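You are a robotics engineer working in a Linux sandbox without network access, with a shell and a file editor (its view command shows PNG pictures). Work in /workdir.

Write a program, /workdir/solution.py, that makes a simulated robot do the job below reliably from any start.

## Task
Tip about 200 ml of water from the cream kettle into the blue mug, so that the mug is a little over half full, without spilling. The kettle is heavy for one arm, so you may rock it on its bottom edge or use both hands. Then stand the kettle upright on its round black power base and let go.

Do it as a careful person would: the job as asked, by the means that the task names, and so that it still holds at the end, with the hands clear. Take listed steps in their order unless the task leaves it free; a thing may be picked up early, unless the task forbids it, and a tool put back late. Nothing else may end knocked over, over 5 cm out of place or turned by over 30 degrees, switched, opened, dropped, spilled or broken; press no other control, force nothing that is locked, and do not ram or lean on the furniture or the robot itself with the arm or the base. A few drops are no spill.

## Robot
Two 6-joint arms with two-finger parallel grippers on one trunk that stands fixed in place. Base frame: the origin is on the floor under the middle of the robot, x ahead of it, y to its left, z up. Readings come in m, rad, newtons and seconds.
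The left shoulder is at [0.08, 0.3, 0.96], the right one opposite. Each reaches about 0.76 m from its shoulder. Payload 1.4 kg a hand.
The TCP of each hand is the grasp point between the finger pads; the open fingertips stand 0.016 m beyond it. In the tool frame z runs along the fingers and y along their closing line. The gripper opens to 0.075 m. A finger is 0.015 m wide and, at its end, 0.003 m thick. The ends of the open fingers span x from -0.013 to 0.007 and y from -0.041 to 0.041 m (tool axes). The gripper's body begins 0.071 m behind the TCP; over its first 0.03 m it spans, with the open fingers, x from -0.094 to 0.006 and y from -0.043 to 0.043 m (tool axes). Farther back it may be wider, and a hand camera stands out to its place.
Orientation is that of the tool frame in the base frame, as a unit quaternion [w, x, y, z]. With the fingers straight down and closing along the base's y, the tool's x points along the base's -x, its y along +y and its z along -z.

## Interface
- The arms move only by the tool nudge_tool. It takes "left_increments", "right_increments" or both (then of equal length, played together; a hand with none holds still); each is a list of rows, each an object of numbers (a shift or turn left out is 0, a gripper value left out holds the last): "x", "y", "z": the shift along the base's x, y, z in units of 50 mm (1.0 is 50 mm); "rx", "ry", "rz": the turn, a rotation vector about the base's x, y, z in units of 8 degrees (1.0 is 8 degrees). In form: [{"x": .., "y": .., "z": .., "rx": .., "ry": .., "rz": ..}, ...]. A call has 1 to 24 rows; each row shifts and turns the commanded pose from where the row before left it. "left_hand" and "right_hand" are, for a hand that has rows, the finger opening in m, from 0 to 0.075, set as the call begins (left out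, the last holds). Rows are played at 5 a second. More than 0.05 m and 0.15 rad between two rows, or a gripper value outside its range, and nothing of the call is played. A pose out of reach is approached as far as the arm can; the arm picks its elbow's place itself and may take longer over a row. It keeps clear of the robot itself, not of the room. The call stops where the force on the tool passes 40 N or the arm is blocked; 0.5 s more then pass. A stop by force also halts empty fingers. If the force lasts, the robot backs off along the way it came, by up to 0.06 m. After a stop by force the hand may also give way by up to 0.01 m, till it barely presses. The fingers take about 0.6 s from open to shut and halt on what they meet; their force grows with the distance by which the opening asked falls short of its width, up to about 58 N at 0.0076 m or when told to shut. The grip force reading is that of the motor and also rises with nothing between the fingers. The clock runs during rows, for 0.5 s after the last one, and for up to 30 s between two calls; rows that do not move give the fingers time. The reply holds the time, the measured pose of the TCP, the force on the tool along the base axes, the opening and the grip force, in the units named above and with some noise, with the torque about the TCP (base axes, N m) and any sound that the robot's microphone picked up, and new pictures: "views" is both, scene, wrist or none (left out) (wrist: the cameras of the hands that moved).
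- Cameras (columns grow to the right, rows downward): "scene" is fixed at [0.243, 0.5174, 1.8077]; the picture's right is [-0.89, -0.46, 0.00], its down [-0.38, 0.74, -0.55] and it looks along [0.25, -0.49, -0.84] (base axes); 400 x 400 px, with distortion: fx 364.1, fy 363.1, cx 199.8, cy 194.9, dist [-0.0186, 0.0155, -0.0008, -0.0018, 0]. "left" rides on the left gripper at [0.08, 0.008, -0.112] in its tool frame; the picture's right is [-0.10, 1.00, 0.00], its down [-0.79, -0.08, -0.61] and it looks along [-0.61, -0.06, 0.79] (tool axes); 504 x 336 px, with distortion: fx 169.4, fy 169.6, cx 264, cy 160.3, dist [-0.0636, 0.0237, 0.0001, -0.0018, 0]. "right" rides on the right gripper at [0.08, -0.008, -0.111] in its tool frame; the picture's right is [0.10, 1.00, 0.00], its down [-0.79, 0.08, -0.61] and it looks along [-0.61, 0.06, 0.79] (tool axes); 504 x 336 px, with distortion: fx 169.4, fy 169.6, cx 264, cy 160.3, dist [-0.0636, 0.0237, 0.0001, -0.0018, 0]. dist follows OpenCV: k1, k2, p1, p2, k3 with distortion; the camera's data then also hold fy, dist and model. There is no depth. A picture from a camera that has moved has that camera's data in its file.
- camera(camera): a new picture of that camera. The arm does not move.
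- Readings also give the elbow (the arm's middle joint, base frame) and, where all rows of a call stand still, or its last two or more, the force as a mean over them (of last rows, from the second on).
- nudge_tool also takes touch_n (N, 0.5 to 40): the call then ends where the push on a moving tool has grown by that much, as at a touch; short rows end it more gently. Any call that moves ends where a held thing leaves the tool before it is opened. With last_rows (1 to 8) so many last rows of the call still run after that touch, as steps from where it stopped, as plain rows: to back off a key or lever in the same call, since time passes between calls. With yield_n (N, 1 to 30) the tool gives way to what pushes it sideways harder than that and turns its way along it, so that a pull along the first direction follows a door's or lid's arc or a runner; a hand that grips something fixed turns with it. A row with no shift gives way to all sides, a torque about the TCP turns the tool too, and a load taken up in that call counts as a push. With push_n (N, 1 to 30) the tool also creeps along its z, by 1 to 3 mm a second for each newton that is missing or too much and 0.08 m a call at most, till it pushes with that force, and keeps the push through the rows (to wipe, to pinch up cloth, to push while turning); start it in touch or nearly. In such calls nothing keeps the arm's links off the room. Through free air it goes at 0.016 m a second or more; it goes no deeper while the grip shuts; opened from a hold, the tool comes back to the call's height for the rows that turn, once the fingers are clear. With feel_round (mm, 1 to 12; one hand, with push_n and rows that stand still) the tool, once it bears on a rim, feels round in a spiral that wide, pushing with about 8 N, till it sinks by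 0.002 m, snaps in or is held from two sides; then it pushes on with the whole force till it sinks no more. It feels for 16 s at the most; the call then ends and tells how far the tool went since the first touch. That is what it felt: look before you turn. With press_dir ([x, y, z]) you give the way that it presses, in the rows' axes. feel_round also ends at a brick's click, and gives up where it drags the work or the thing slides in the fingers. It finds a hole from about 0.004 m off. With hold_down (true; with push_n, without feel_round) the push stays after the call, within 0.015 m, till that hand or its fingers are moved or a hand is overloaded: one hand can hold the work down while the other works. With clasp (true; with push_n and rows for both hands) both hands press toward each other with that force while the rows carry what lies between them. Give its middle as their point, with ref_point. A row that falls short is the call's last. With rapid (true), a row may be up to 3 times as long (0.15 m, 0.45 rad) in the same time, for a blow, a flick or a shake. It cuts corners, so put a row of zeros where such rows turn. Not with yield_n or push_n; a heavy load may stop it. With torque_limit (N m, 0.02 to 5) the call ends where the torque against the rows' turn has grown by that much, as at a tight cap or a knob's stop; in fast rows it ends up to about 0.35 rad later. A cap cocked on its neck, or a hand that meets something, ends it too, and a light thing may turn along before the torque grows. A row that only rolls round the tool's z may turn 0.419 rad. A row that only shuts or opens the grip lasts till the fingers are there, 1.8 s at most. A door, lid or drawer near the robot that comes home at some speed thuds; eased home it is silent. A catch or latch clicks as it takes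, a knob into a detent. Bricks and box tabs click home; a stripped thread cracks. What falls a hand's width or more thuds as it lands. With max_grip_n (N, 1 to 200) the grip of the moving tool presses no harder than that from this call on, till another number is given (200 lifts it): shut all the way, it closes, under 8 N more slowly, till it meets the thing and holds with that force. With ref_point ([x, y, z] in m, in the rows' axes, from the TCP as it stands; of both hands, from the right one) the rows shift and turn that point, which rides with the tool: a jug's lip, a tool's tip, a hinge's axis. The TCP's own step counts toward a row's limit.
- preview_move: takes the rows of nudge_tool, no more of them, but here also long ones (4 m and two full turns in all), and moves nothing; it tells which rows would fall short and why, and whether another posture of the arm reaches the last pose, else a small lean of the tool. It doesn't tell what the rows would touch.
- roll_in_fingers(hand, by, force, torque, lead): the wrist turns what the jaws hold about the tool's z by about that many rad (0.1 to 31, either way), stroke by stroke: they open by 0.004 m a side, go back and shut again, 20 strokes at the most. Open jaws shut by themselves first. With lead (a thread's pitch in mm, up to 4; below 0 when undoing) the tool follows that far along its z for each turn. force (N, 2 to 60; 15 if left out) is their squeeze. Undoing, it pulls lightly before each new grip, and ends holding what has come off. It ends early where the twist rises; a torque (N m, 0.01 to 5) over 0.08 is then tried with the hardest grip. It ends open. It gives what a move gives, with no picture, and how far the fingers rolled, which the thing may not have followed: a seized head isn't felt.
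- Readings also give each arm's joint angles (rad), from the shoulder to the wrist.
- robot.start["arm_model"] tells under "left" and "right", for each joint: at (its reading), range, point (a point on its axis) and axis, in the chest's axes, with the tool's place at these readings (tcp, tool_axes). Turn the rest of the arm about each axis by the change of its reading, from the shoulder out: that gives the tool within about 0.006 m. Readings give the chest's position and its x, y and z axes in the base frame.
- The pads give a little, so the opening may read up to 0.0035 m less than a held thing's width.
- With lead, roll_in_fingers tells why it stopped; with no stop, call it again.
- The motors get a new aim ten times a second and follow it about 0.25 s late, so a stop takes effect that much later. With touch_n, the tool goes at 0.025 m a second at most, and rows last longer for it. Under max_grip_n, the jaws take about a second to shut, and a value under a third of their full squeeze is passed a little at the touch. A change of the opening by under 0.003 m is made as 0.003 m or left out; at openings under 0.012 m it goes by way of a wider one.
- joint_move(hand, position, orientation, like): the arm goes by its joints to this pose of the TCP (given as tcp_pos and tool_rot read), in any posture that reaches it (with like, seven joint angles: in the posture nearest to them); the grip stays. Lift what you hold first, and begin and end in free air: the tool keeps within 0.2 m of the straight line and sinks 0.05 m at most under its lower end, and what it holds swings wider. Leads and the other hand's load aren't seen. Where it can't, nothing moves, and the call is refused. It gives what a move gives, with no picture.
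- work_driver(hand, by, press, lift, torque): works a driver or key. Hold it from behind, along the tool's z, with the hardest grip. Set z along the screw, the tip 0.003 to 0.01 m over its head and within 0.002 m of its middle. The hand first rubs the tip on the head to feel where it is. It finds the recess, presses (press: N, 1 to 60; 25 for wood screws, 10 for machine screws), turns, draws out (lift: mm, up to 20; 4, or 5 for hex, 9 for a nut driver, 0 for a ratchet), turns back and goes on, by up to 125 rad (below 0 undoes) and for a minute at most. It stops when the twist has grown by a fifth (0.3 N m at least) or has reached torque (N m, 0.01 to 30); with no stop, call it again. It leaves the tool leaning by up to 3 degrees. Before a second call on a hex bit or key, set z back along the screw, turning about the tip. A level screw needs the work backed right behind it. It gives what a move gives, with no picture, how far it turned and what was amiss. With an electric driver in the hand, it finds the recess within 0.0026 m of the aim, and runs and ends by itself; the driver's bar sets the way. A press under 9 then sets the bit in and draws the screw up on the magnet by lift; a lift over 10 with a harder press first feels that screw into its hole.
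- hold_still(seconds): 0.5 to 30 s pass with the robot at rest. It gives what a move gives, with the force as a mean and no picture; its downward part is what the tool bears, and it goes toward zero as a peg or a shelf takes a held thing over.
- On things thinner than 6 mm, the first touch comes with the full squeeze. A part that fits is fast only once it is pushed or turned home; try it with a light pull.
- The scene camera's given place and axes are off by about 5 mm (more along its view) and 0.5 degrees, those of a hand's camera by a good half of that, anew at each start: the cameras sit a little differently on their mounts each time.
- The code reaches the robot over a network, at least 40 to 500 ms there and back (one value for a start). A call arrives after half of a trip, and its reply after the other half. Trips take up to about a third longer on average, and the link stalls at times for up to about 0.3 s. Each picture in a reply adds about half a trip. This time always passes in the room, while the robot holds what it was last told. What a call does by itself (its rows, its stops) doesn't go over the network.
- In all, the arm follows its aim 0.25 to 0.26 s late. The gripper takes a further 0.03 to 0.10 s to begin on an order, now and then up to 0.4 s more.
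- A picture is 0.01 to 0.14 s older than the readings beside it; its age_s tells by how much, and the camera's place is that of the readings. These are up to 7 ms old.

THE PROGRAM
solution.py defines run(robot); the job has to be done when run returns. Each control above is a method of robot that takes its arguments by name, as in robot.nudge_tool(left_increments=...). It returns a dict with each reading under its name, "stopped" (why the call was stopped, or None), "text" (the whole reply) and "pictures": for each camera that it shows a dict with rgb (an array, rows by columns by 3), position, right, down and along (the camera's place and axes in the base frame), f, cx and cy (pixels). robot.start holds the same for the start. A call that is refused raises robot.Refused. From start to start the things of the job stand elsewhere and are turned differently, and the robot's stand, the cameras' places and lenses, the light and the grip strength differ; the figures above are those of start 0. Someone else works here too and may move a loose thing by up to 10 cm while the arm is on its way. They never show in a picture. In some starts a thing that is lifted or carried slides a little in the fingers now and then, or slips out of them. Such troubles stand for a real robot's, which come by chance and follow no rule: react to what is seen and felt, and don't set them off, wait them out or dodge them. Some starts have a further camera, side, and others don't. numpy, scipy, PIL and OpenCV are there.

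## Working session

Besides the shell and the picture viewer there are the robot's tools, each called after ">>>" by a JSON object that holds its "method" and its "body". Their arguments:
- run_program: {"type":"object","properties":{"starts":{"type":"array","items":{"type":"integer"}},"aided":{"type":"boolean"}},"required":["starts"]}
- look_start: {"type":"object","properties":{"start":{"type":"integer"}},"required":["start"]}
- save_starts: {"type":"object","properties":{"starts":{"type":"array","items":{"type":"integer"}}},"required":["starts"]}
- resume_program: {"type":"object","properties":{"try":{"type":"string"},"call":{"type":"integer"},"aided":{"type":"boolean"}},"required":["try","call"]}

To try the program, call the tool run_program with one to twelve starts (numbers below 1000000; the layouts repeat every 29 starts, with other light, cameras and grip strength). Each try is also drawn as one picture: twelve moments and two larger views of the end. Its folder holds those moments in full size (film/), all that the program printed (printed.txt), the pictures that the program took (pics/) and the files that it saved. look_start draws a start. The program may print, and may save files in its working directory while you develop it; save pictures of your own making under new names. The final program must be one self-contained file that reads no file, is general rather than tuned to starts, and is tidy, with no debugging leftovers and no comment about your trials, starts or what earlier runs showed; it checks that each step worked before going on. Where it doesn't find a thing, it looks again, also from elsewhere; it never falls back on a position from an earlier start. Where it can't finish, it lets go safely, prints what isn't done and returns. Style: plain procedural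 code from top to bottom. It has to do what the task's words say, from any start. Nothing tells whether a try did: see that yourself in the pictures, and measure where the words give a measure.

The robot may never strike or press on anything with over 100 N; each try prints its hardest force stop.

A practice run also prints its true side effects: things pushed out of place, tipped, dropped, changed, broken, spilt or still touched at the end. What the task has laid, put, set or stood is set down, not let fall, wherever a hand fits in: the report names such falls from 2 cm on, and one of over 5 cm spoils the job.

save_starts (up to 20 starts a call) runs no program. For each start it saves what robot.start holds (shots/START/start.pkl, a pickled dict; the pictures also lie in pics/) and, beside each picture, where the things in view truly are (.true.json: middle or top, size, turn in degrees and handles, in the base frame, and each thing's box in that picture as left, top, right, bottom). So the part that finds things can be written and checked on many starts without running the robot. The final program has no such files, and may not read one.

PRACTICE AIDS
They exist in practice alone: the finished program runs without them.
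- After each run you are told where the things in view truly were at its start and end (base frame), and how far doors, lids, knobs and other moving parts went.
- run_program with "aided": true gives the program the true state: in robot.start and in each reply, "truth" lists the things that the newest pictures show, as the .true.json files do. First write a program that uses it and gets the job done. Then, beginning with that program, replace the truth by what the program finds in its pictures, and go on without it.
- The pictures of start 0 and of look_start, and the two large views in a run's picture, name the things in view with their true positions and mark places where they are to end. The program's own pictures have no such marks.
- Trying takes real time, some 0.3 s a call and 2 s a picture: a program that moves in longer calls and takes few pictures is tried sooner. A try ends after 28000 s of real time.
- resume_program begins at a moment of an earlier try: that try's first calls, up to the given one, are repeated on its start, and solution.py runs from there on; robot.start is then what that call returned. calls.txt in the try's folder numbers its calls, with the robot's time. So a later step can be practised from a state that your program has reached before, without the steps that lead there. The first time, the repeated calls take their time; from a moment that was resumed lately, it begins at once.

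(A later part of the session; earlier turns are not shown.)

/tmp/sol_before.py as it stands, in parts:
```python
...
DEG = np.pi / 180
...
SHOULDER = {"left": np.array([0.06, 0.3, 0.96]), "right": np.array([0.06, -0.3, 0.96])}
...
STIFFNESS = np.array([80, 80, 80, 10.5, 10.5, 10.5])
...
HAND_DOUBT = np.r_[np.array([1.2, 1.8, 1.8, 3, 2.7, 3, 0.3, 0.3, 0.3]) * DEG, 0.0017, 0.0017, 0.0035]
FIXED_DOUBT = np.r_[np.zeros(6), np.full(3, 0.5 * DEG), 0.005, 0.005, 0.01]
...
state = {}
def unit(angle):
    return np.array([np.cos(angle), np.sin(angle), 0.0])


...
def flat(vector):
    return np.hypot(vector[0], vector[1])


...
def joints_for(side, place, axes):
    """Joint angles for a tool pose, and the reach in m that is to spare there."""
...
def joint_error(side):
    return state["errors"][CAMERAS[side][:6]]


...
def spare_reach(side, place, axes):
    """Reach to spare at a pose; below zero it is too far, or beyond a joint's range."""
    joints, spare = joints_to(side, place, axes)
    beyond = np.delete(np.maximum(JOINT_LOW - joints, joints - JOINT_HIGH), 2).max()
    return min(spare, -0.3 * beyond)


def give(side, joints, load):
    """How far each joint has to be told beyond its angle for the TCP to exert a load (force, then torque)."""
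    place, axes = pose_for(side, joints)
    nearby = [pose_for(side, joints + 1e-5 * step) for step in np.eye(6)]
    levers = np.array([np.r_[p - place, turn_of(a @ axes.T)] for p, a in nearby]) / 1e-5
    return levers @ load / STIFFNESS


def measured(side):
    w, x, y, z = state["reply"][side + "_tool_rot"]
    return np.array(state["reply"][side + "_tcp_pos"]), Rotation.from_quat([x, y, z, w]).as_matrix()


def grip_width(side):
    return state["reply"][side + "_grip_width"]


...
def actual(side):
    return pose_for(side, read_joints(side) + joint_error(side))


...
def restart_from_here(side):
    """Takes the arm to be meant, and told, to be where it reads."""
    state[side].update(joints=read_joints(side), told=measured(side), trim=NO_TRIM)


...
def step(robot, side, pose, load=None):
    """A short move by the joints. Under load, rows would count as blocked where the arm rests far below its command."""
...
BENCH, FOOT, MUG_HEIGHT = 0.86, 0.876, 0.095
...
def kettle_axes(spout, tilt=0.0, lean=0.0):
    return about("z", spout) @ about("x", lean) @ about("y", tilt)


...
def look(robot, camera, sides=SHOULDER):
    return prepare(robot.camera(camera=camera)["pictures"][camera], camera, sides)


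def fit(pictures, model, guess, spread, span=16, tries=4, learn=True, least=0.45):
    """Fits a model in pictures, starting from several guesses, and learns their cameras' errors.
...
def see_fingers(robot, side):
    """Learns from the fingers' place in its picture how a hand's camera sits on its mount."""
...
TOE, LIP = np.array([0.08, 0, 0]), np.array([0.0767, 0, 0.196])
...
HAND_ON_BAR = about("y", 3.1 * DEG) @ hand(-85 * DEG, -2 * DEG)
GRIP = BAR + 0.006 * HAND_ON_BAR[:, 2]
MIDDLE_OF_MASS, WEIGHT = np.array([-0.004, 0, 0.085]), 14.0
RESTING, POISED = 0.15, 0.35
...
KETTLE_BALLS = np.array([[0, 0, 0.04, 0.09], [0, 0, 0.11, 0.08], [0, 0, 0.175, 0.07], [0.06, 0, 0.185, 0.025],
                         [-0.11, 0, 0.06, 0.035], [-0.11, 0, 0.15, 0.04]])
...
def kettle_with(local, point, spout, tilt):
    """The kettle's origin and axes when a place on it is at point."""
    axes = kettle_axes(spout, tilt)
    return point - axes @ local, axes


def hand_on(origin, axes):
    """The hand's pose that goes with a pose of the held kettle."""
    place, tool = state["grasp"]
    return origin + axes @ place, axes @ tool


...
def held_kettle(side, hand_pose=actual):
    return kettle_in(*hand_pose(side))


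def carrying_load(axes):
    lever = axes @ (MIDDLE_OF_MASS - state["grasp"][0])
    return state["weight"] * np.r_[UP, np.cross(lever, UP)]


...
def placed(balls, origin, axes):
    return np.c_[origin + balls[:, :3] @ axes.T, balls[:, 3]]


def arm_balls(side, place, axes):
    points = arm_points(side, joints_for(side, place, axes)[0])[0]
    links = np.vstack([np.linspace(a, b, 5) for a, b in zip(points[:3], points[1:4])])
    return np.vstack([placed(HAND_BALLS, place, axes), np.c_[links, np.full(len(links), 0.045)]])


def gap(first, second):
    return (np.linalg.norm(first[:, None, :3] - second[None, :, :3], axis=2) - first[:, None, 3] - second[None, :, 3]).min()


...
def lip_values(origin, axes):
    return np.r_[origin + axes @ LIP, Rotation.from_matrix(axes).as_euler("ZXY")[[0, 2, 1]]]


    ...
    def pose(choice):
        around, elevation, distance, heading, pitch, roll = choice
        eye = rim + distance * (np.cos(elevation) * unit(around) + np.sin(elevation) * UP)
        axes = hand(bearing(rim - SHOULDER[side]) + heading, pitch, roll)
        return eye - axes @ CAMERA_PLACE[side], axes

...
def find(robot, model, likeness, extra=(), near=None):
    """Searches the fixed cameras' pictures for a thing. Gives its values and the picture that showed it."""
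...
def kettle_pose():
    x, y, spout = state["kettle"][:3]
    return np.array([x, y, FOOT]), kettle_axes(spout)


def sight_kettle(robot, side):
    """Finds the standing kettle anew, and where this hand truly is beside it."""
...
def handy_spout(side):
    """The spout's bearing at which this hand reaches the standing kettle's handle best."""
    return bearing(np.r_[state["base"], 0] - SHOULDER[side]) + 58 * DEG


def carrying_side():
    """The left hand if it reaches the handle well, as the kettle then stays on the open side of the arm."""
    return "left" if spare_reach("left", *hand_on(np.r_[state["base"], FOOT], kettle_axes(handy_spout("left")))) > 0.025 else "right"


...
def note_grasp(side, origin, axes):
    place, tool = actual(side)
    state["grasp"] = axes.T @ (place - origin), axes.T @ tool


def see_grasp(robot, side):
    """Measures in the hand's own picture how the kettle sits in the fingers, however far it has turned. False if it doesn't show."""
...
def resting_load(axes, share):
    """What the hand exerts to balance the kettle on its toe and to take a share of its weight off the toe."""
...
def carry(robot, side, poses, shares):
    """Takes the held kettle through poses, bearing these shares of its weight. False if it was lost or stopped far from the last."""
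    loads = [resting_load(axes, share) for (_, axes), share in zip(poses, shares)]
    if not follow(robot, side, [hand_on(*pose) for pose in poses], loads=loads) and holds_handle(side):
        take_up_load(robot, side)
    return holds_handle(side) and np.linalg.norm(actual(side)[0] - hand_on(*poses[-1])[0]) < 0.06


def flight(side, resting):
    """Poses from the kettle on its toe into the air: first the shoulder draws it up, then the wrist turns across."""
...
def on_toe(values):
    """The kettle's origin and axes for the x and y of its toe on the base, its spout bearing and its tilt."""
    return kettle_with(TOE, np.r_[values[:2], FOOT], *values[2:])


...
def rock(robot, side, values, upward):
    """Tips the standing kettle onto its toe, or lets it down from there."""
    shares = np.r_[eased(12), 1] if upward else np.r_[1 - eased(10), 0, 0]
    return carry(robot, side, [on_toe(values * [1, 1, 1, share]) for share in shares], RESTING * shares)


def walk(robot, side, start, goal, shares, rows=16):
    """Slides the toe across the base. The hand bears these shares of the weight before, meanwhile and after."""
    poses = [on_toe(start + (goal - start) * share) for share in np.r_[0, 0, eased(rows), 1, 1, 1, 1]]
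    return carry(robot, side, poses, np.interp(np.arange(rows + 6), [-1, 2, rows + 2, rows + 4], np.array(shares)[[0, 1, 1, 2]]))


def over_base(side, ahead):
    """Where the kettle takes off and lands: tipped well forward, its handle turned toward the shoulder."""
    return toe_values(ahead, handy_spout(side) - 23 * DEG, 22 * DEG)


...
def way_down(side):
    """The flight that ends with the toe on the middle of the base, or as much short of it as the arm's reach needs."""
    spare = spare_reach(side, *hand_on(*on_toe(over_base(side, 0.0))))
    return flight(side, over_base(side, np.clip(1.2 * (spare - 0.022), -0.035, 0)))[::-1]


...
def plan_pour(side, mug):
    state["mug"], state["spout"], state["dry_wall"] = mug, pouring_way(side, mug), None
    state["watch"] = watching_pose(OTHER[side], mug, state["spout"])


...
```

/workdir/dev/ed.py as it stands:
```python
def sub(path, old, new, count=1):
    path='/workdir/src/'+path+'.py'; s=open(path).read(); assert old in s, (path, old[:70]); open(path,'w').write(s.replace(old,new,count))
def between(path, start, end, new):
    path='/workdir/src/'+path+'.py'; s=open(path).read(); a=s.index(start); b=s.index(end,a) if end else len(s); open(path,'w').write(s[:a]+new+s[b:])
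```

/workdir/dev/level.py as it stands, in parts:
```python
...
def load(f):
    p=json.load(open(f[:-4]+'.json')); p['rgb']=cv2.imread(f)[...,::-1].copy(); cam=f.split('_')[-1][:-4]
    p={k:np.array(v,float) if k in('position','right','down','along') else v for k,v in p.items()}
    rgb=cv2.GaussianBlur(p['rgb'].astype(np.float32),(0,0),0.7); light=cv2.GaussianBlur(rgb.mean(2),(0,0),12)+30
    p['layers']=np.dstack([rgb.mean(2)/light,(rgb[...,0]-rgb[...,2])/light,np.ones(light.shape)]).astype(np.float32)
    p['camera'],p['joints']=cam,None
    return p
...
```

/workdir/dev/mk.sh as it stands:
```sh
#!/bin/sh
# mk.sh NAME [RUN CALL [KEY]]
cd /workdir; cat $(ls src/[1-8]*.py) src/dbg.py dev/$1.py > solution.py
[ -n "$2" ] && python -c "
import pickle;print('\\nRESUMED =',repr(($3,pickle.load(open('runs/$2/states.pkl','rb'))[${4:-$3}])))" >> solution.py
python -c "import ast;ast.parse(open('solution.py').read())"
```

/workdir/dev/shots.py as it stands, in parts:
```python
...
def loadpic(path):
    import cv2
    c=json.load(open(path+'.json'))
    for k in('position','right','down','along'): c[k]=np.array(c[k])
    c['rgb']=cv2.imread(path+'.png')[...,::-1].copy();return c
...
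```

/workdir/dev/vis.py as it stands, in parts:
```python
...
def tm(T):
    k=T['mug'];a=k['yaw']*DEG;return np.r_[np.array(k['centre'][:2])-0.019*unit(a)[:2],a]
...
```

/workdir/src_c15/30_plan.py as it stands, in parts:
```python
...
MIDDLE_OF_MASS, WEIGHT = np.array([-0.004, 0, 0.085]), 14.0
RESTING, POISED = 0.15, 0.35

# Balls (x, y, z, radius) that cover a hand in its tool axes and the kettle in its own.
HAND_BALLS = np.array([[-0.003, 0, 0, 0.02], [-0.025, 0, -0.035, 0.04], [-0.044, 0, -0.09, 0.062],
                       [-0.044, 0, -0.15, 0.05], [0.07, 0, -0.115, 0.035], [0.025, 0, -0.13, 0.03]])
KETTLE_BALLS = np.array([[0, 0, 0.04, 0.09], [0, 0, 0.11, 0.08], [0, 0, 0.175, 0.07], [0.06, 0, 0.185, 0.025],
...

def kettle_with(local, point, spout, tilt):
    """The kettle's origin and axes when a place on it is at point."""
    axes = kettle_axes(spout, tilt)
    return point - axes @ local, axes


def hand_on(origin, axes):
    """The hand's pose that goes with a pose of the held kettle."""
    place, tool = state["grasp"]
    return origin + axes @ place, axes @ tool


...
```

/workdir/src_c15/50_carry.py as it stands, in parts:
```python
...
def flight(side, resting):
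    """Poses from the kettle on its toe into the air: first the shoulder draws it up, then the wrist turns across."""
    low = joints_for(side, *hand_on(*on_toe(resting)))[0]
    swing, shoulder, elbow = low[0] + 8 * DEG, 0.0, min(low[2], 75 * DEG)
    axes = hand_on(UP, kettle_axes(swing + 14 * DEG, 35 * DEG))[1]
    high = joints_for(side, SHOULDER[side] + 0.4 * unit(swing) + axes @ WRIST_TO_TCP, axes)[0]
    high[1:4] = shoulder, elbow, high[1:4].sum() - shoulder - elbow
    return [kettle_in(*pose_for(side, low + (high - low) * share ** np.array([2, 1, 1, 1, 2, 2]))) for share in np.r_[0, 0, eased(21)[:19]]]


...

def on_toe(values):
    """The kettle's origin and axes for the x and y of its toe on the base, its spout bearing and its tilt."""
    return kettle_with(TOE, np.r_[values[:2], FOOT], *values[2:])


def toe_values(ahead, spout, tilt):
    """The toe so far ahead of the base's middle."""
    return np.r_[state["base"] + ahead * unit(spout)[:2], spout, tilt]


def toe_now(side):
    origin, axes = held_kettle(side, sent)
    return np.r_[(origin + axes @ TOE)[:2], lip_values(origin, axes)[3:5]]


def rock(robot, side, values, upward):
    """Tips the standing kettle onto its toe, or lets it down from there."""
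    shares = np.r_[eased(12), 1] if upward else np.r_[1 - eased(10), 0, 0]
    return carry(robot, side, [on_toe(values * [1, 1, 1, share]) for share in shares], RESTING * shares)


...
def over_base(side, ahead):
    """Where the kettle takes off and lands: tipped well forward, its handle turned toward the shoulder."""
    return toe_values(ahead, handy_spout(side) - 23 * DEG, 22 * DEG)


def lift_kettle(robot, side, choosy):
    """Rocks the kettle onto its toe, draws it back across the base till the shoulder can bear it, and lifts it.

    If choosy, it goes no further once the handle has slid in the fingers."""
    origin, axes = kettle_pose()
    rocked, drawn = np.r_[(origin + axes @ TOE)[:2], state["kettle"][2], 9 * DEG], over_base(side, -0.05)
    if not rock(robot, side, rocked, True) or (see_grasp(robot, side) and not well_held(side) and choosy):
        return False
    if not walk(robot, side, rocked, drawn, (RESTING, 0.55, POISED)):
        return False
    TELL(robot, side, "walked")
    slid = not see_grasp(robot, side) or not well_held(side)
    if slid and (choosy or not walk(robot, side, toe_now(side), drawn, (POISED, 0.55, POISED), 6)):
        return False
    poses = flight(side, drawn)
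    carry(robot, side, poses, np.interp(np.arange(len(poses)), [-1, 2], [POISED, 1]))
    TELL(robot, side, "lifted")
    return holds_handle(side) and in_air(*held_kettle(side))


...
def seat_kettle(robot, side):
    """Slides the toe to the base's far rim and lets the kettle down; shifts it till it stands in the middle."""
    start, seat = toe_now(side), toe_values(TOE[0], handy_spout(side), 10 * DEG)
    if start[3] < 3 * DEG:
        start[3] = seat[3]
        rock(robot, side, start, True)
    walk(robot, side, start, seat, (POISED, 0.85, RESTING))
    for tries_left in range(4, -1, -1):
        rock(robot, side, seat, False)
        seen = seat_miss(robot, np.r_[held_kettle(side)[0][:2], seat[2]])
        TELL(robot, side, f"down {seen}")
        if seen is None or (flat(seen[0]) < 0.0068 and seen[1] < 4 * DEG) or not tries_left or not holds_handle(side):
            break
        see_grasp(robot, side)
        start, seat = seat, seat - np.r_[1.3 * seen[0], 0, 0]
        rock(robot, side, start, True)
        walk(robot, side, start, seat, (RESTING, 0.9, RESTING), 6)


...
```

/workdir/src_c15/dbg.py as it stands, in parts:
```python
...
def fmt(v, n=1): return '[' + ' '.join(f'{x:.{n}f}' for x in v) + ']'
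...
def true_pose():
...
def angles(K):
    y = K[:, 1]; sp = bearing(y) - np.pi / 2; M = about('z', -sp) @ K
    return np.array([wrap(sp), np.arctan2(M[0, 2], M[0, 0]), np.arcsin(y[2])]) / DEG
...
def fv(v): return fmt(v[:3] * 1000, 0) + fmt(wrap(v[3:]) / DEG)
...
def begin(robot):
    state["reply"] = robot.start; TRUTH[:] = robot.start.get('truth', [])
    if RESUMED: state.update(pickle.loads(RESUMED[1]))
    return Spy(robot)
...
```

```bash
cd /workdir && cat dev/rep.py; cat dev/mont.py
```

```text
exec(open('/workdir/dev/vis.py').read())
for f in ('40_take','50_carry','60_pour'): exec(compile(open(f'/workdir/src/{f}.py').read(),f,'exec'))
_d=open('/workdir/src/dbg.py').read()
exec(_d[_d.index('LOG = []'):_d.index('def DEBUG_FIT')]); exec(_d[_d.index('def fv('):_d.index('def TELL')])
def DEBUG_SAY(*a): pass
DEBUG_TEXT=TELL=DEBUG_POUR=DEBUG_SAY
CACHE={}
def index(run):
    if run not in CACHE:
        calls=[int(l.split()[0]) for l in open(f'/workdir/runs/{run}/calls.txt') if l.split()[-1]=='camera']
        files=sorted(f[:-4] for f in glob.glob(f'/workdir/runs/{run}/pics/*.png') if not os.path.basename(f).startswith('000'))
        S=pickle.load(open(f'/workdir/runs/{run}/states.pkl','rb')); calls=[c for c in calls if c in S]
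        CACHE[run]=dict(zip(calls,files[-len(calls):])),S
    return CACHE[run]
def cams(run): return {n:f.split('_')[-1] for n,f in index(run)[0].items()}
def restore(run,n):
    S=index(run)[1]; state.update(pickle.loads(S[n])); TRUTH[:]=state.get('truth') or state['reply'].get('truth',[])
def pic(run,n,**k):
    f=index(run)[0][n]; return prepare(loadpic(f),f.split('_')[-1],**k)
class Replay:
    "gives the saved pictures nearest to call n"
    def __init__(s,run,n): s.run,s.n=run,n; restore(run,n)
    def camera(s,camera):
        m=min((m for m,c in cams(s.run).items() if c==camera),key=lambda m:abs(m-s.n)); return {'pictures':{camera:loadpic(index(s.run)[0][m])}}
import sys, cv2, numpy as np, os
def mont(files,cols,out,scale=1,labels=None):
    ims=[cv2.imread(f) if isinstance(f,str) else f for f in files]
    ims=[cv2.resize(i,None,fx=scale,fy=scale,interpolation=cv2.INTER_CUBIC) for i in ims]
    h=max(i.shape[0] for i in ims);w=max(i.shape[1] for i in ims)
    rows=(len(ims)+cols-1)//cols
    M=np.zeros((rows*h,cols*w,3),np.uint8)
    for n,i in enumerate(ims):
        if labels is not None: cv2.putText(i,str(labels[n]),(4,16),0,0.55,(0,255,255),2)
        M[n//cols*h:n//cols*h+i.shape[0],n%cols*w:n%cols*w+i.shape[1]]=i
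    cv2.imwrite(out,M)
```

```bash
cd /workdir && cat dev/vis.py; cat > dev/h2.py <<'EOF'
exec(open('/workdir/dev/rep.py').read())
import time
class Rb:
    def __init__(s,*fs): s.f={f.split('_')[-1]:f for f in fs}
    def camera(s,camera): return {'pictures':{camera:loadpic(s.f[camera])}}
def setup(start,run):
    global S,MO,D
    S=pickle.load(open(f'/workdir/shots/{start}/start.pkl','rb')); D=f'/workdir/runs/{run}_start{start}/pics/'; MO={}
    for side in SHOULDER:
        state['reply']=S; P,R=measured(side); c=S['pictures'][side]; MO[side]=R.T@(np.array(c['position'])-P), R.T@np.c_[c['right'],c['down'],c['along']]
    state['reply']={k:v for k,v in S.items() if k!='pictures'}
    state.update(errors=np.zeros(48),doubt=np.diag(np.r_[HAND_DOUBT,HAND_DOUBT,FIXED_DOUBT,FIXED_DOUBT]**2),grasp=(GRIP,HAND_ON_BAR),weight=WEIGHT,fixed=['scene'])
    fs=sorted(f[:-4] for f in glob.glob(D+'*.png'))
    for side in SHOULDER:
        f=[f for f in fs if f.endswith(side)][1]; at(f,0.075); see_fingers(Rb(f),side)
    return fs
def at(f,width):
    side=f.split('_')[-1]; c=loadpic(f); u,_,v=np.linalg.svd(np.c_[c['right'],c['down'],c['along']]@MO[side][1].T); R=u@v
    state['reply'].update({side+'_tcp_pos':c['position']-R@MO[side][0],side+'_tool_rot':Rotation.from_matrix(R).as_quat()[[3,0,1,2]],side+'_grip_width':width})
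def ab():
    K=HAND_ON_BAR@state['grasp'][1].T   # kettle in the nominal frame
    return fmt(Rotation.from_matrix(K).as_euler('XYZ')/DEG)+fmt((state['grasp'][0]-GRIP)*1000,0)
if __name__=='__main__':
  for run,start in [('078',s) for s in (232,229,230,231,233,234,235,236,237,238,240,243)]+[('077',s) for s in (220,224,226)]+[('074',219)]:
    fs=setup(start,run); out=[]
    for f in [f for f in fs if f.endswith('left')][2:]:
        at(f,0.0225); h=held_kettle('left'); v=lip_values(*h)
        if measured('left')[0][2]>1.16 and v[4]>25*DEG and abs(v[5])<15*DEG and len(out)<2:
            state['grasp']=GRIP,HAND_ON_BAR; ok=see_grasp(Rb(f),'left'); out.append(f'{os.path.basename(f)} {ok} {ab()}'); state['grasp']=GRIP,HAND_ON_BAR
    print(start,out,flush=True)
EOF
time python dev/h2.py
```

```text
import sys,glob,pickle,json,os; sys.path.insert(0,'/workdir/dev')
for f in sorted(glob.glob('/workdir/src/[1-3]*.py')): exec(compile(open(f).read(),f,'exec'))
from shots import load,loadpic
from mont import mont
np.set_printoptions(precision=4,suppress=True,linewidth=170)
def tk(T):
    k=T['kettle'];a=k['yaw']*DEG;return np.r_[np.array(k['centre'][:2])-0.0315*unit(a)[:2],wrap(a+np.pi),0,0]
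def tm(T):
    k=T['mug'];a=k['yaw']*DEG;return np.r_[np.array(k['centre'][:2])-0.019*unit(a)[:2],a]
def wristpic(path,width=0.075):
    "a saved wrist picture; the hand's pose is rebuilt from the camera's"
    c=loadpic(path);side=path.split('_')[-1];sg=1 if side=='left' else -1
    M=np.array([[-0.10*sg,1,0],[-0.79,-0.08*sg,-0.61],[-0.61,-0.06*sg,0.79]]).T
    u,_,v=np.linalg.svd(np.c_[c['right'],c['down'],c['along']]@M.T);R=u@v
    p=c['position']-R@[0.08,0.008*sg,-0.112];q=Rotation.from_matrix(R).as_quat()
    other='right' if sg==1 else 'left'
    state['reply']={side+'_tcp_pos':p,side+'_tool_rot':q[[3,0,1,2]],side+'_grip_width':width,other+'_tcp_pos':[0.0,-0.7*sg,0.8],other+'_tool_rot':[0,0,1,0],other+'_grip_width':0.075}
    return prepare(c,side)
def overlay(pic,model,values,s=3,margin=14,mask=False):
    im=pic['rgb'][...,::-1].copy()
    if mask: im[pic['layers'][...,2]<0.5,2]=120
    im=cv2.resize(im,None,fx=s,fy=s,interpolation=cv2.INTER_CUBIC)
    px,n,k,_=outline_in(pic,model,values);u=(px+0.5)*s-0.5
    for x,kk in zip(u,k): cv2.circle(im,tuple(np.round(x*16).astype(int).tolist()),16,[(0,255,0),(0,255,255),(0,0,255),(255,0,255)][int(kk)],-1,cv2.LINE_AA,4)
    a=np.maximum(u.min(0)-margin*s,0).astype(int);b=(u.max(0)+margin*s).astype(int)
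    return im[a[1]:b[1],a[0]:b[0]].copy()
def reset(): state['errors'],state['doubt']=np.zeros(48),np.diag(np.r_[HAND_DOUBT,HAND_DOUBT,FIXED_DOUBT,FIXED_DOUBT]**2)
reset()
LAST={}
def DEBUG_FIT(*a): LAST['fit']=a
232 ['108_left False [-0.0 0.0 0.0][0 0 0]', '133_left False [-0.0 0.0 0.0][0 0 0]']
229 ['124_left True [4.0 1.0 -2.2][0 5 2]', '211_left True [1.2 -0.5 0.4][0 10 2]']
230 ['128_left True [5.8 0.2 0.5][1 -0 3]', '217_left True [7.5 -0.1 -1.4][2 -4 1]']
231 ['148_left True [21.8 4.9 -19.6][2 3 11]', '251_left True [13.6 0.4 -17.3][4 1 9]']
233 ['130_left True [4.5 -3.8 4.0][-1 1 3]', '204_left True [9.8 0.2 2.7][1 -2 0]']
234 ['130_left True [-0.6 -0.3 5.3][1 9 -2]', '215_left True [-1.5 -1.6 1.8][0 2 -1]']
235 ['170_left True [-1.6 -0.9 -0.1][0 5 3]', '251_left True [3.9 -0.7 -1.9][1 6 5]']
236 ['165_left True [1.9 -0.3 0.6][1 8 -3]', '263_left True [0.6 -1.1 0.3][0 8 -2]']
237 ['215_left True [2.2 0.3 2.2][1 6 -2]', '283_left True [1.4 -0.5 -0.7][1 0 -0]']
238 ['087_left True [7.5 0.9 -1.1][1 5 8]', '157_left True [6.7 0.3 -2.9][2 -1 6]']
240 ['147_left True [2.1 -0.2 1.3][1 9 5]', '217_left True [-4.5 -3.2 -3.6][2 -3 7]']
243 ['131_left True [1.1 0.7 -1.6][1 2 -1]', '217_left True [0.5 -0.2 -1.5][1 3 -2]']
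220 ['127_left True [2.1 -0.7 4.2][0 -1 -0]', '196_left True [2.3 -0.9 4.4][1 -1 -0]']
224 ['144_left True [5.7 0.0 4.2][1 -3 2]', '215_left True [11.0 0.7 2.1][1 -8 2]']
226 ['122_left True [2.7 0.2 1.4][1 2 4]', '207_left True [2.3 -0.5 1.8][1 3 4]']
219 ['153_left True [24.0 2.5 -20.2][2 5 13]', '178_left True [25.5 1.4 -21.4][2 4 15]']
real	4m18.067s
user	6m4.553s
sys	0m0.552s
```

```bash
cd /workdir && cat > dev/h3.py <<'EOF'
# rebuilds the program's state of try 078_start232 at calls 75 and 76 from its pictures
exec(open('/workdir/dev/h2.py').read().split("if __name__")[0])
fs=setup(232,'078'); P=lambda n:D+n
Q=lambda *ns:Rb(*[D+n for n in ns])
state.update(fixed=['scene','side'],level=0.0,level_seen=False,flowed=False,grain=0.05,steepest=0.0,carrier='left')
state['kettle']=find(Q('011_scene'),standing_kettle,kettle_likeness,(0.003,0.003))[0]
def sk(a,b,w=0.06):
    at(P(b),w); print(b,sight_kettle(Q(a,b,'000_side'),'left'),state['kettle'],joint_error('left')/DEG)
for a,b in ((14,15),(17,18),(37,38),(40,41),(60,61)): sk(f'{a:03d}_scene',f'{b:03d}_left')
at(P('005_left'),0.06); state['mug']=find(Q('063_scene'),standing_mug,mug_likeness)[0]; plan_pour('left',state['mug'])
for a in (66,70):
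    at(P(f'{a+2:03d}_right'),0.0); q=Q(f'{a:03d}_scene',f'{a+1:03d}_side',f'{a+2:03d}_right')
    state['mug']=fit([look(q,c) for c in ('scene','side','right')],standing_mug,state['mug'],[.008,.008,.1],44,8); print(state['mug'],joint_error('right')/DEG)
at(P('010_right'),0.0); sk('076_scene','077_left'); sk('079_scene','080_left',0.05)
at(P('087_left'),0.0225); state['kettle']=fit([look(Q('087_left'),'left',['left'])],kettle_alone,state['kettle'],[0.006,0.006,0.06,0,0],8,12,least=0.5); note_grasp('left',*kettle_pose()); print('shut',ab())
for n in ('090_left','093_left'):
    at(P(n),0.0225); print(n,see_grasp(Q(n),'left'),ab(),fv(lip_values(*held_kettle('left'))))
out={}
for s in SHOULDER: state[s]={'way':np.zeros(6)}; restart_from_here(s)
out[75]=pickle.dumps(state); out[76]=out[75]
pickle.dump(out,open('/workdir/runs/078_start232/states.pkl','wb'))
EOF
time python dev/h3.py
```

```text
015_left True [0.7752 0.1606 2.3492 0.0005 0.0006] [ 0.0634 -0.515  -0.1864  0.4297 -0.9771 -0.8753]
018_left True [0.7763 0.1569 2.3558 0.0004 0.0001] [ 0.216   0.1177 -0.5646  0.5026 -1.7974 -0.1906]
038_left True [0.7765 0.1544 1.5273 0.0001 0.0016] [ 0.2661  0.1826 -0.8955  0.5485 -1.7772 -0.2742]
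041_left True [0.7767 0.1541 1.534  0.     0.0011] [ 0.1344  0.3475 -0.9968  0.6871 -1.755  -0.2328]
061_left True [0.7751 0.1504 0.8567 0.0015 0.0043] [ 0.1847  0.3526 -1.2285  0.7701 -1.7604 -0.3059]
[ 0.4578 -0.0627  3.1929] [-0.9443 -1.6888  1.7253  0.7046  1.2548 -7.6388]
[ 0.4584 -0.0623  3.1975] [-0.8864 -1.8302  1.8635  0.5666  1.4225 -7.8393]
077_left True [0.7784 0.1585 0.864  0.0013 0.0045] [ 0.8655  0.4252 -1.2997  0.6614 -1.7526 -0.1834]
080_left True [0.7783 0.1582 0.8654 0.0015 0.0042] [ 1.137   0.828  -1.4689  0.7058 -1.9476  0.1118]
shut [0.2 -0.1 0.3][1 0 -2]
090_left True [1.2 -0.3 1.0][1 1 -2] [846 246 1073][51.2 7.4 1.1]
093_left True [0.3 -0.5 0.3][1 -0 -2] [805 190 1065][26.5 18.7 -1.1]
real	0m40.854s
user	0m58.988s
sys	0m1.090s
```

```bash
cd /workdir && cat > dev/e71.py <<'EOF'

LEAN = 0 * DEG
def grasp_truth(robot, tag):
    robot.camera(camera='scene'); tp = true_pose(); p, R = actual('left'); g = tp[1].T @ (p - tp[0]), tp[1].T @ R
    print(tag, f"t{state['reply']['clock']:.1f}", 'true', fmt(angles(tp[1])), 'nominal', fmt(angles(R @ HAND_ON_BAR.T)), 'slide', fmt((g[0] - GRIP) * 1000, 0), 'xyz', fmt(Rotation.from_matrix(HAND_ON_BAR @ g[1].T).as_euler('XYZ') / DEG), 'w', grip_width('left'), 'F', state['reply']['left_force'], 'z', round(p[2], 3))
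def leaned(pose, lean):
    origin, axes = pose; v = lip_values(*pose); new = kettle_axes(v[3], v[4], v[5] + lean); g = state['grasp'][0]
    return origin + axes @ g - new @ g, new
def run(robot):
    robot = begin(robot); side = 'left'; state['reply'] = robot.start if 'left_tcp_pos' in robot.start else state['reply']
    drawn = over_base(side, -0.05); pose = on_toe(drawn)
    step(robot, side, hand_on(*pose), resting_load(pose[1], POISED)); grasp_truth(robot, 'start')
    poses = flight(side, drawn); shares = np.interp(np.arange(len(poses)), [-1, 2], [POISED, 1])
    poses = [leaned(p, LEAN * np.clip((i - 2) / 5, 0, 1)) for i, p in enumerate(poses)]
    for a, b in ((0, 7), (7, 11), (11, 16), (16, 21)):
        carry(robot, side, poses[a:b], shares[a:b]); grasp_truth(robot, f'{b}')
    state['reply'] = robot.hold_still(seconds=8); grasp_truth(robot, 'later'); robot.camera(camera='left')
EOF
sh dev/mk.sh e71 078_start232 75
```

```text
(no output)
```

>>> {"method": "resume_program", "body": {"try": "078_start232", "call": 75, "aided": true}}

```text
start 232: the program ran to its end; ended at 202 s after 15 calls; force stops 0; side effects: kettle tipped; spilled 15 ml or g; kettle is still touched; something was spilt; picture: runs/081_start232/film.png
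truly, at the start (base frame, m): kettle middle [0.794, 0.139, 0.974], turned -45.0 degrees; mug middle [0.434, -0.067, 0.907], turned -178.0 degrees; kettle base middle [0.772, 0.161, 0.871], turned -45.0 degrees; ukulele middle [0.779, -0.339, 0.894], turned -137.0 degrees; cleaning sponge middle [0.587, 0.064, 0.875]; tap head middle [0.585, 0.585, 1.009], turned to 0.0 degrees (shut 0.0, open 85.0); ukulele a string middle [0.757, -0.342, 0.929], slid to -0.0 (shut 0.0, open 0.003); ukulele e string middle [0.765, -0.334, 0.929], slid to -0.0 (shut 0.0, open 0.003); ukulele c string middle [0.774, -0.326, 0.929], slid to -0.0 (shut 0.0, open 0.003); ukulele g string middle [0.782, -0.318, 0.929], slid to -0.0 (shut 0.0, open 0.003); plug middle [0.511, 0.68, 0.886], turned -45.0 degrees; kettle switch middle [0.743, 0.054, 0.898], turned to 0.0 degrees (shut 0.0, open 14.0); picks drawer middle [0.748, -0.171, 0.66], slid to 0.0 (shut 0.0, open 0.35); bench tuner middle [0.82, -0.17, 0.87], turned -45.0 degrees; kettle lid middle [0.775, 0.159, 1.075], turned to -0.0 degrees (shut 0.0, open 82.0)
truly, at the end (base frame, m): kettle middle [0.413, 0.11, 1.219], turned 135.0 degrees; mug middle [0.434, -0.067, 0.907], turned -178.0 degrees; kettle base middle [0.771, 0.16, 0.871], turned -46.0 degrees; kettle lid middle [0.478, 0.042, 1.266], turned to -0.0 degrees (shut 0.0, open 82.0); kettle switch middle [0.432, 0.229, 1.186], turned to -0.0 degrees (shut 0.0, open 14.0)
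truly, parts that move: tap head turns from 0 (shut) to 85 (open) degrees: 0 at the start, 0 to 0 on the way, 0 at the end; ukulele a string slides from 0 (shut) to 3 (open) mm: -0 at the start, -0 to -0 on the way, -0 at the end; ukulele e string slides from 0 (shut) to 3 (open) mm: -0 at the start, -0 to -0 on the way, -0 at the end; ukulele c string slides from 0 (shut) to 3 (open) mm: -0 at the start, -0 to -0 on the way, -0 at the end; ukulele g string slides from 0 (shut) to 3 (open) mm: -0 at the start, -0 to -0 on the way, -0 at the end; kettle switch turns from 0 (shut) to 14 (open) degrees: 0 at the start, 0 to 0 on the way, -0 at the end; picks drawer slides from 0 (shut) to 350 (open) mm: 0 at the start, 0 to 0 on the way, 0 at the end; kettle lid turns from 0 (shut) to 82 (open) degrees: -0 at the start, -0 to 0.3 on the way, -0 at the end
start t178.1 true [25.7 19.7 0.2] nominal [25.8 19.5 -0.4] slide [9 -4 5] xyz [0.6 0.2 0.0] w 0.0221 F [-4.4, 1.9, -10.4] z 1.06
The left arm stopped in row 7 (left hand): the arm was blocked; the commanded pose is now the
7 t182.3 true [0.7 34.4 9.8] nominal [23.7 28.0 3.3] slide [12 6 20] xyz [17.6 1.2 -16.6] w 0.0224 F [-7.9, 0.9, -4.1] z 1.081
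The left arm stopped in row 8 (left hand): the arm was blocked; the commanded pose is now the
11 t186.6 true [-36.9 54.4 2.5] nominal [21.2 27.7 6.4] slide [2 17 25] xyz [39.4 3.3 -49.4] w 0.0228 F [-6.2, 0.1, -17.0] z 1.115
16 t189.4 true [-41.3 45.7 3.5] nominal [17.3 21.7 -1.5] slide [3 16 23] xyz [40.7 3.5 -50.0] w 0.0228 F [1.0, 0.6, -17.8] z 1.275
21 t191.7 true [-45.8 48.0 0.3] nominal [12.9 26.1 -1.2] slide [3 16 23] xyz [40.6 3.1 -49.6] w 0.0228 F [-1.4, 0.1, -18.2] z 1.316
later t200.9 true [-45.8 47.8 0.4] nominal [12.8 25.9 -1.2] slide [3 16 23] xyz [40.5 3.3 -49.5] w 0.0228 F [1.0, -0.5, -15.0] z 1.318
```

```bash
cd /workdir && sed -i 's/^LEAN = 0 \* DEG/LEAN = -8 * DEG/; s/np.clip((i - 2) \/ 5, 0, 1)/np.clip((i + 1) \/ 3, 0, 1)/; s/((0, 7), (7, 11), (11, 16), (16, 21))/((0, 11), (11, 21))/' dev/e71.py && sh dev/mk.sh e71 078_start232 75
```

```text
(no output)
```

>>> {"method": "resume_program", "body": {"try": "078_start232", "call": 75, "aided": true}}

```text
start 232: the program ran to its end; ended at 198 s after 10 calls; force stops 0; side effects: kettle tipped; kettle is still touched; picture: runs/082_start232/film.png
truly, at the start (base frame, m): kettle middle [0.794, 0.139, 0.974], turned -45.0 degrees; mug middle [0.434, -0.067, 0.907], turned -178.0 degrees; kettle base middle [0.772, 0.161, 0.871], turned -45.0 degrees; ukulele middle [0.779, -0.339, 0.894], turned -137.0 degrees; cleaning sponge middle [0.587, 0.064, 0.875]; tap head middle [0.585, 0.585, 1.009], turned to 0.0 degrees (shut 0.0, open 85.0); ukulele a string middle [0.757, -0.342, 0.929], slid to -0.0 (shut 0.0, open 0.003); ukulele e string middle [0.765, -0.334, 0.929], slid to -0.0 (shut 0.0, open 0.003); ukulele c string middle [0.774, -0.326, 0.929], slid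 to -0.0 (shut 0.0, open 0.003); ukulele g string middle [0.782, -0.318, 0.929], slid to -0.0 (shut 0.0, open 0.003); plug middle [0.511, 0.68, 0.886], turned -45.0 degrees; kettle switch middle [0.743, 0.054, 0.898], turned to 0.0 degrees (shut 0.0, open 14.0); picks drawer middle [0.748, -0.171, 0.66], slid to 0.0 (shut 0.0, open 0.35); bench tuner middle [0.82, -0.17, 0.87], turned -45.0 degrees; kettle lid middle [0.775, 0.159, 1.075], turned to -0.0 degrees (shut 0.0, open 82.0)
truly, at the end (base frame, m): kettle middle [0.442, 0.138, 1.215], turned 176.0 degrees; mug middle [0.434, -0.067, 0.907], turned -178.0 degrees; kettle base middle [0.772, 0.161, 0.871], turned -45.0 degrees; kettle lid middle [0.522, 0.12, 1.279], turned to -0.0 degrees (shut 0.0, open 82.0)
truly, parts that move: tap head turns from 0 (shut) to 85 (open) degrees: 0 at the start, 0 to 0 on the way, 0 at the end; ukulele a string slides from 0 (shut) to 3 (open) mm: -0 at the start, -0 to -0 on the way, -0 at the end; ukulele e string slides from 0 (shut) to 3 (open) mm: -0 at the start, -0 to -0 on the way, -0 at the end; ukulele c string slides from 0 (shut) to 3 (open) mm: -0 at the start, -0 to -0 on the way, -0 at the end; ukulele g string slides from 0 (shut) to 3 (open) mm: -0 at the start, -0 to -0 on the way, -0 at the end; kettle switch turns from 0 (shut) to 14 (open) degrees: 0 at the start, 0 to 0 on the way, -0 at the end; picks drawer slides from 0 (shut) to 350 (open) mm: 0 at the start, 0 to 0 on the way, 0 at the end; kettle lid turns from 0 (shut) to 82 (open) degrees: -0 at the start, -0 to -0 on the way, -0 at the end
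start t178.1 true [25.6 19.6 0.3] nominal [25.9 19.4 -0.4] slide [9 -4 5] xyz [0.7 0.2 -0.1] w 0.0221 F [-5.0, 2.0, -11.9] z 1.061
The left arm stopped in row 13 (left hand): the arm was blocked; the commanded pose is now th
11 t183.5 true [4.7 41.9 11.2] nominal [21.9 36.5 -1.5] slide [9 1 24] xyz [20.7 2.8 -5.9] w 0.0224 F [7.9, -0.7, -12.6] z 1.108
21 t187.4 true [-7.7 36.4 6.0] nominal [13.1 32.2 -8.3] slide [11 3 24] xyz [23.7 2.5 -10.0] w 0.0224 F [8.5, 0.0, -8.1] z 1.303
later t196.6 true [-7.7 36.6 5.5] nominal [13.2 32.1 -8.2] slide [10 3 23] xyz [23.3 2.9 -10.3] w 0.0224 F [5.2, 0.1, -10.2] z 1.303
```

```bash
cd /workdir && rm -rf src_c16 && cp -r src src_c16 && cat > /tmp/p.py <<'EOF'
exec(open('dev/ed.py').read())
between('30_plan','def kettle_with(','def hand_on(','')
sub('30_plan','RESTING, POISED = 0.15, 0.35\n','''RESTING, POISED = 0.15, 0.35

# Carried nearly upright, the kettle leans toward the wrist. Should it slip, it then doesn't swing out round the fingertips.
LEAN = -9 * DEG
''')
between('50_carry','def on_toe(','def rock(','''def on_toe(values):
    """The kettle's origin and axes for the x and y of its toe on the base, its spout bearing, tilt and lean."""
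    axes = kettle_axes(*values[2:])
    return np.r_[values[:2] - axes[:2] @ TOE, FOOT + TOE[0] * flat(axes[2])], axes


def toe_values(ahead, spout, tilt, lean=0.0):
    """The toe so far ahead of the base's middle."""
    return np.r_[state["base"] + ahead * unit(spout)[:2], spout, tilt, lean]


def toe_now(side):
    origin, axes = held_kettle(side, sent)
    return np.r_[(origin + axes @ TOE)[:2], lip_values(origin, axes)[3:]]


''')
sub('50_carry','values * [1, 1, 1, share]','values * [1, 1, 1, share, share]')
sub('50_carry','handy_spout(side) - 23 * DEG, 22 * DEG)','handy_spout(side) - 23 * DEG, 22 * DEG, LEAN)')
sub('50_carry','state["kettle"][2], 9 * DEG], over_base','state["kettle"][2], 9 * DEG, 0], over_base')
sub('50_carry','kettle_axes(swing + 14 * DEG, 35 * DEG))','kettle_axes(swing + 14 * DEG, 35 * DEG, LEAN))')
sub('50_carry','start[3] = seat[3]','start[3:] = seat[3:]')
sub('50_carry','np.r_[1.3 * seen[0], 0, 0]','np.r_[1.3 * seen[0], 0, 0, 0]')
EOF
python /tmp/p.py; grep -n "kettle_with" src/*.py; cat > dev/h4.py <<'EOF'
exec(open('/workdir/dev/rep.py').read())
np.set_printoptions(precision=1, suppress=True, linewidth=170)
state.update(errors=np.zeros(48), grasp=(GRIP, HAND_ON_BAR), weight=WEIGHT); side='left'
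for s in range(29):
    T={t['name']:t for t in json.load(open(f'/workdir/shots/{s}/pics/000_scene.true.json')) if not (t['name']=='mug' and t['centre'][0]>0.72)} if False else None
    S,T=load(s)[:2] if False else (None,None)
    break
import inspect; print(inspect.getsource(load))
EOF
python dev/h4.py
```

```text
def load(s):
    d=pickle.load(open(f'/workdir/shots/{s}/start.pkl','rb'));T={}
    for f in glob.glob(f'/workdir/shots/{s}/pics/*.true.json'):
        for t in json.load(open(f))['things']:
            if t['name']=='mug' and t['centre'][0]>0.7: T['white mug']=t
            else: T[t['name']]=t
    return d,T
```

```bash
cd /workdir && cat > dev/h4.py <<'EOF'
exec(open('/workdir/dev/rep.py').read())
np.set_printoptions(precision=1, suppress=True, linewidth=170)
state.update(errors=np.zeros(48), grasp=(GRIP, HAND_ON_BAR), weight=WEIGHT); side='left'
for s in range(29):
    T=load(s)[1]; state['base']=np.array(T['kettle base']['centre'][:2]); mug=tm(T); row=[]
    mb=np.array([[*mug[:2],BENCH+0.06,0.052]])
    for LEAN in (0,-9*DEG):
        up=flight(side,over_base(side,-0.05)); dn=way_down(side)
        g=min(gap(np.vstack([arm_balls(side,*hand_on(*p)),placed(KETTLE_BALLS,*p)]),mb) for p in up+dn)
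        j=np.array([joints_for(side,*hand_on(*p))[0] for p in up+dn])/DEG
        tq=give(side,j[2]*DEG,carrying_load(up[2][1]))*STIFFNESS
        low=min((b[:6,2]-b[:6,3]).min() for b in [arm_balls(side,*hand_on(*p)) for p in up+dn])-BENCH
        row.append(f"gap{g*1000:4.0f} low{low*1000:3.0f} spare{spare_reach(side,*hand_on(*dn[-1]))*1000:3.0f} yaw{j[:,4].min():.0f} wp{j[:,3].min():.0f} tq{fmt(tq[1:])}")
    print(s,carrying_side(),*row)
for p in up[1::2]: print(lip_values(*p)[3:]/DEG,(p[0]+p[1]@TOE-np.r_[state['base'],FOOT])*100)
EOF
python dev/h4.py; cat > dev/e71.py <<'EOF'

def grasp_truth(robot, tag):
    robot.camera(camera='scene'); tp = true_pose(); p, R = actual('left'); g = tp[1].T @ (p - tp[0]), tp[1].T @ R
    print(tag, f"t{state['reply']['clock']:.1f}", 'true', fmt(angles(tp[1])), 'nominal', fmt(angles(R @ HAND_ON_BAR.T)), 'slide', fmt((g[0] - GRIP) * 1000, 0), 'xyz', fmt(Rotation.from_matrix(HAND_ON_BAR @ g[1].T).as_euler('XYZ') / DEG), 'w', grip_width('left'), 'F', state['reply']['left_force'], 'z', round(p[2], 3))
def run(robot):
    robot = begin(robot); side = 'left'; state['reply'] = robot.start if 'left_tcp_pos' in robot.start else state['reply']
    drawn = over_base(side, -0.05); start = drawn * [1, 1, 1, 1, 0]; pose = on_toe(start)
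    step(robot, side, hand_on(*pose), resting_load(pose[1], POISED)); grasp_truth(robot, 'start')
    walk(robot, side, start, drawn, (POISED, 0.55, POISED), 6); grasp_truth(robot, 'leaned')
    poses = flight(side, drawn)
    carry(robot, side, poses, np.interp(np.arange(len(poses)), [-1, 2], [POISED, 1])); grasp_truth(robot, 'up')
    state['reply'] = robot.hold_still(seconds=5); grasp_truth(robot, 'later'); robot.camera(camera='left')
EOF
sh dev/mk.sh e71 078_start232 75
```

```text
0 left gap 126 low109 spare 63 yaw-70 wp-30 tq[-8.7 -6.7 -3.3 -0.0 1.1] gap 135 low 94 spare 89 yaw-69 wp-57 tq[-8.5 -6.5 -3.3 0.4 1.0]
1 left gap 149 low109 spare 48 yaw-70 wp-28 tq[-9.0 -6.8 -3.3 -0.0 1.1] gap 158 low 94 spare 73 yaw-69 wp-54 tq[-8.8 -6.5 -3.3 0.4 1.0]
2 left gap 130 low109 spare 48 yaw-70 wp-28 tq[-9.0 -6.8 -3.3 -0.0 1.1] gap 139 low 94 spare 73 yaw-69 wp-54 tq[-8.8 -6.5 -3.3 0.4 1.0]
3 left gap 177 low109 spare 48 yaw-70 wp-28 tq[-9.0 -6.8 -3.3 -0.0 1.1] gap 186 low 94 spare 73 yaw-69 wp-54 tq[-8.8 -6.5 -3.3 0.4 1.0]
4 left gap  63 low109 spare 48 yaw-70 wp-28 tq[-9.0 -6.8 -3.3 -0.0 1.1] gap  74 low 94 spare 73 yaw-69 wp-54 tq[-8.8 -6.5 -3.3 0.4 1.0]
5 left gap  95 low109 spare 48 yaw-70 wp-28 tq[-9.0 -6.8 -3.3 -0.0 1.1] gap 103 low 94 spare 73 yaw-69 wp-54 tq[-8.8 -6.5 -3.3 0.4 1.0]
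6 left gap  77 low109 spare 65 yaw-70 wp-30 tq[-8.7 -6.7 -3.3 -0.0 1.1] gap  61 low 94 spare 91 yaw-69 wp-57 tq[-8.5 -6.5 -3.3 0.4 1.0]
7 left gap  97 low109 spare 63 yaw-70 wp-30 tq[-8.7 -6.7 -3.3 -0.0 1.1] gap 103 low 94 spare 89 yaw-69 wp-57 tq[-8.5 -6.5 -3.3 0.4 1.0]
8 left gap 138 low109 spare 63 yaw-70 wp-30 tq[-8.7 -6.7 -3.3 -0.0 1.1] gap 148 low 94 spare 89 yaw-69 wp-57 tq[-8.5 -6.5 -3.3 0.4 1.0]
9 left gap 120 low109 spare 48 yaw-70 wp-28 tq[-9.0 -6.8 -3.3 -0.0 1.1] gap 127 low 94 spare 73 yaw-69 wp-54 tq[-8.8 -6.5 -3.3 0.4 1.0]
10 left gap  27 low109 spare 36 yaw-70 wp-26 tq[-9.1 -6.8 -3.3 -0.0 1.1] gap   9 low 94 spare 61 yaw-69 wp-52 tq[-8.9 -6.6 -3.3 0.4 1.0]
11 left gap  92 low109 spare 22 yaw-70 wp-23 tq[-9.4 -6.8 -3.3 -0.0 1.1] gap  66 low 94 spare 45 yaw-69 wp-50 tq[-9.2 -6.7 -3.4 0.4 1.0]
12 left gap  93 low109 spare 48 yaw-70 wp-28 tq[-9.0 -6.8 -3.3 -0.0 1.1] gap  99 low 94 spare 73 yaw-69 wp-54 tq[-8.8 -6.5 -3.3 0.4 1.0]
13 left gap  57 low109 spare 65 yaw-70 wp-30 tq[-8.7 -6.7 -3.3 -0.0 1.1] gap  40 low 94 spare 91 yaw-69 wp-57 tq[-8.5 -6.5 -3.3 0.4 1.0]
14 left gap  53 low109 spare 52 yaw-70 wp-28 tq[-8.9 -6.8 -3.3 -0.0 1.1] gap  37 low 94 spare 78 yaw-69 wp-55 tq[-8.7 -6.5 -3.3 0.4 1.0]
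15 left gap  46 low109 spare 52 yaw-70 wp-28 tq[-8.9 -6.8 -3.3 -0.0 1.1] gap  32 low 94 spare 78 yaw-69 wp-55 tq[-8.7 -6.5 -3.3 0.4 1.0]
16 left gap  95 low109 spare 48 yaw-70 wp-28 tq[-9.0 -6.8 -3.3 -0.0 1.1] gap 102 low 94 spare 73 yaw-69 wp-54 tq[-8.8 -6.5 -3.3 0.4 1.0]
17 left gap  35 low109 spare 22 yaw-70 wp-22 tq[-9.4 -6.8 -3.3 -0.0 1.1] gap  37 low 94 spare 42 yaw-69 wp-49 tq[-9.2 -6.7 -3.4 0.4 1.0]
18 left gap  42 low109 spare 52 yaw-70 wp-28 tq[-8.9 -6.8 -3.3 -0.0 1.1] gap  24 low 94 spare 78 yaw-69 wp-55 tq[-8.7 -6.5 -3.3 0.4 1.0]
19 left gap 129 low109 spare 48 yaw-70 wp-28 tq[-9.0 -6.8 -3.3 -0.0 1.1] gap 136 low 94 spare 73 yaw-69 wp-54 tq[-8.8 -6.5 -3.3 0.4 1.0]
20 left gap  29 low109 spare 36 yaw-70 wp-26 tq[-9.1 -6.8 -3.3 -0.0 1.1] gap  10 low 94 spare 61 yaw-69 wp-52 tq[-8.9 -6.6 -3.3 0.4 1.0]
21 left gap  52 low109 spare 22 yaw-70 wp-22 tq[-9.4 -6.8 -3.3 -0.0 1.1] gap  50 low 94 spare 42 yaw-69 wp-49 tq[-9.2 -6.7 -3.4 0.4 1.0]
22 left gap 139 low109 spare 48 yaw-70 wp-28 tq[-9.0 -6.8 -3.3 -0.0 1.1] gap 151 low 94 spare 73 yaw-69 wp-54 tq[-8.8 -6.5 -3.3 0.4 1.0]
23 left gap  24 low109 spare 22 yaw-70 wp-22 tq[-9.4 -6.8 -3.3 -0.0 1.1] gap  20 low 94 spare 42 yaw-69 wp-49 tq[-9.2 -6.7 -3.4 0.4 1.0]
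24 left gap  75 low109 spare 48 yaw-70 wp-28 tq[-9.0 -6.8 -3.3 -0.0 1.1] gap  82 low 94 spare 73 yaw-69 wp-54 tq[-8.8 -6.5 -3.3 0.4 1.0]
25 left gap  66 low109 spare 48 yaw-70 wp-28 tq[-9.0 -6.8 -3.3 -0.0 1.1] gap  74 low 94 spare 73 yaw-69 wp-54 tq[-8.8 -6.5 -3.3 0.4 1.0]
26 left gap  10 low109 spare 52 yaw-70 wp-28 tq[-8.9 -6.8 -3.3 -0.0 1.1] gap  -4 low 94 spare 78 yaw-69 wp-55 tq[-8.7 -6.5 -3.3 0.4 1.0]
27 left gap  41 low109 spare 22 yaw-70 wp-22 tq[-9.4 -6.8 -3.3 -0.0 1.1] gap  30 low 94 spare 42 yaw-69 wp-49 tq[-9.2 -6.7 -3.4 0.4 1.0]
28 left gap 136 low109 spare 48 yaw-70 wp-28 tq[-9.0 -6.8 -3.3 -0.0 1.1] gap 148 low 94 spare 73 yaw-69 wp-54 tq[-8.8 -6.5 -3.3 0.4 1.0]
[18.6 22.  -9. ] [-4.7 -1.6  0.3]
[18.6 21.9 -9.1] [-4.8 -1.6  1. ]
[18.5 21.6 -9.3] [-5.  -1.5  3.3]
[18.2 21.6 -9.5] [-5.7 -1.4  6.7]
[17.7 22.  -9.8] [-7.3 -1.1 10.8]
[ 16.9  23.3 -10. ] [-9.9 -0.7 15. ]
[ 15.8  25.4 -10. ] [-13.5  -0.1  19. ]
[14.5 28.1 -9.9] [-17.8   0.6  22.2]
[13.3 31.  -9.6] [-22.2   1.2  24.5]
[12.4 33.4 -9.2] [-25.7   1.7  26. ]
```

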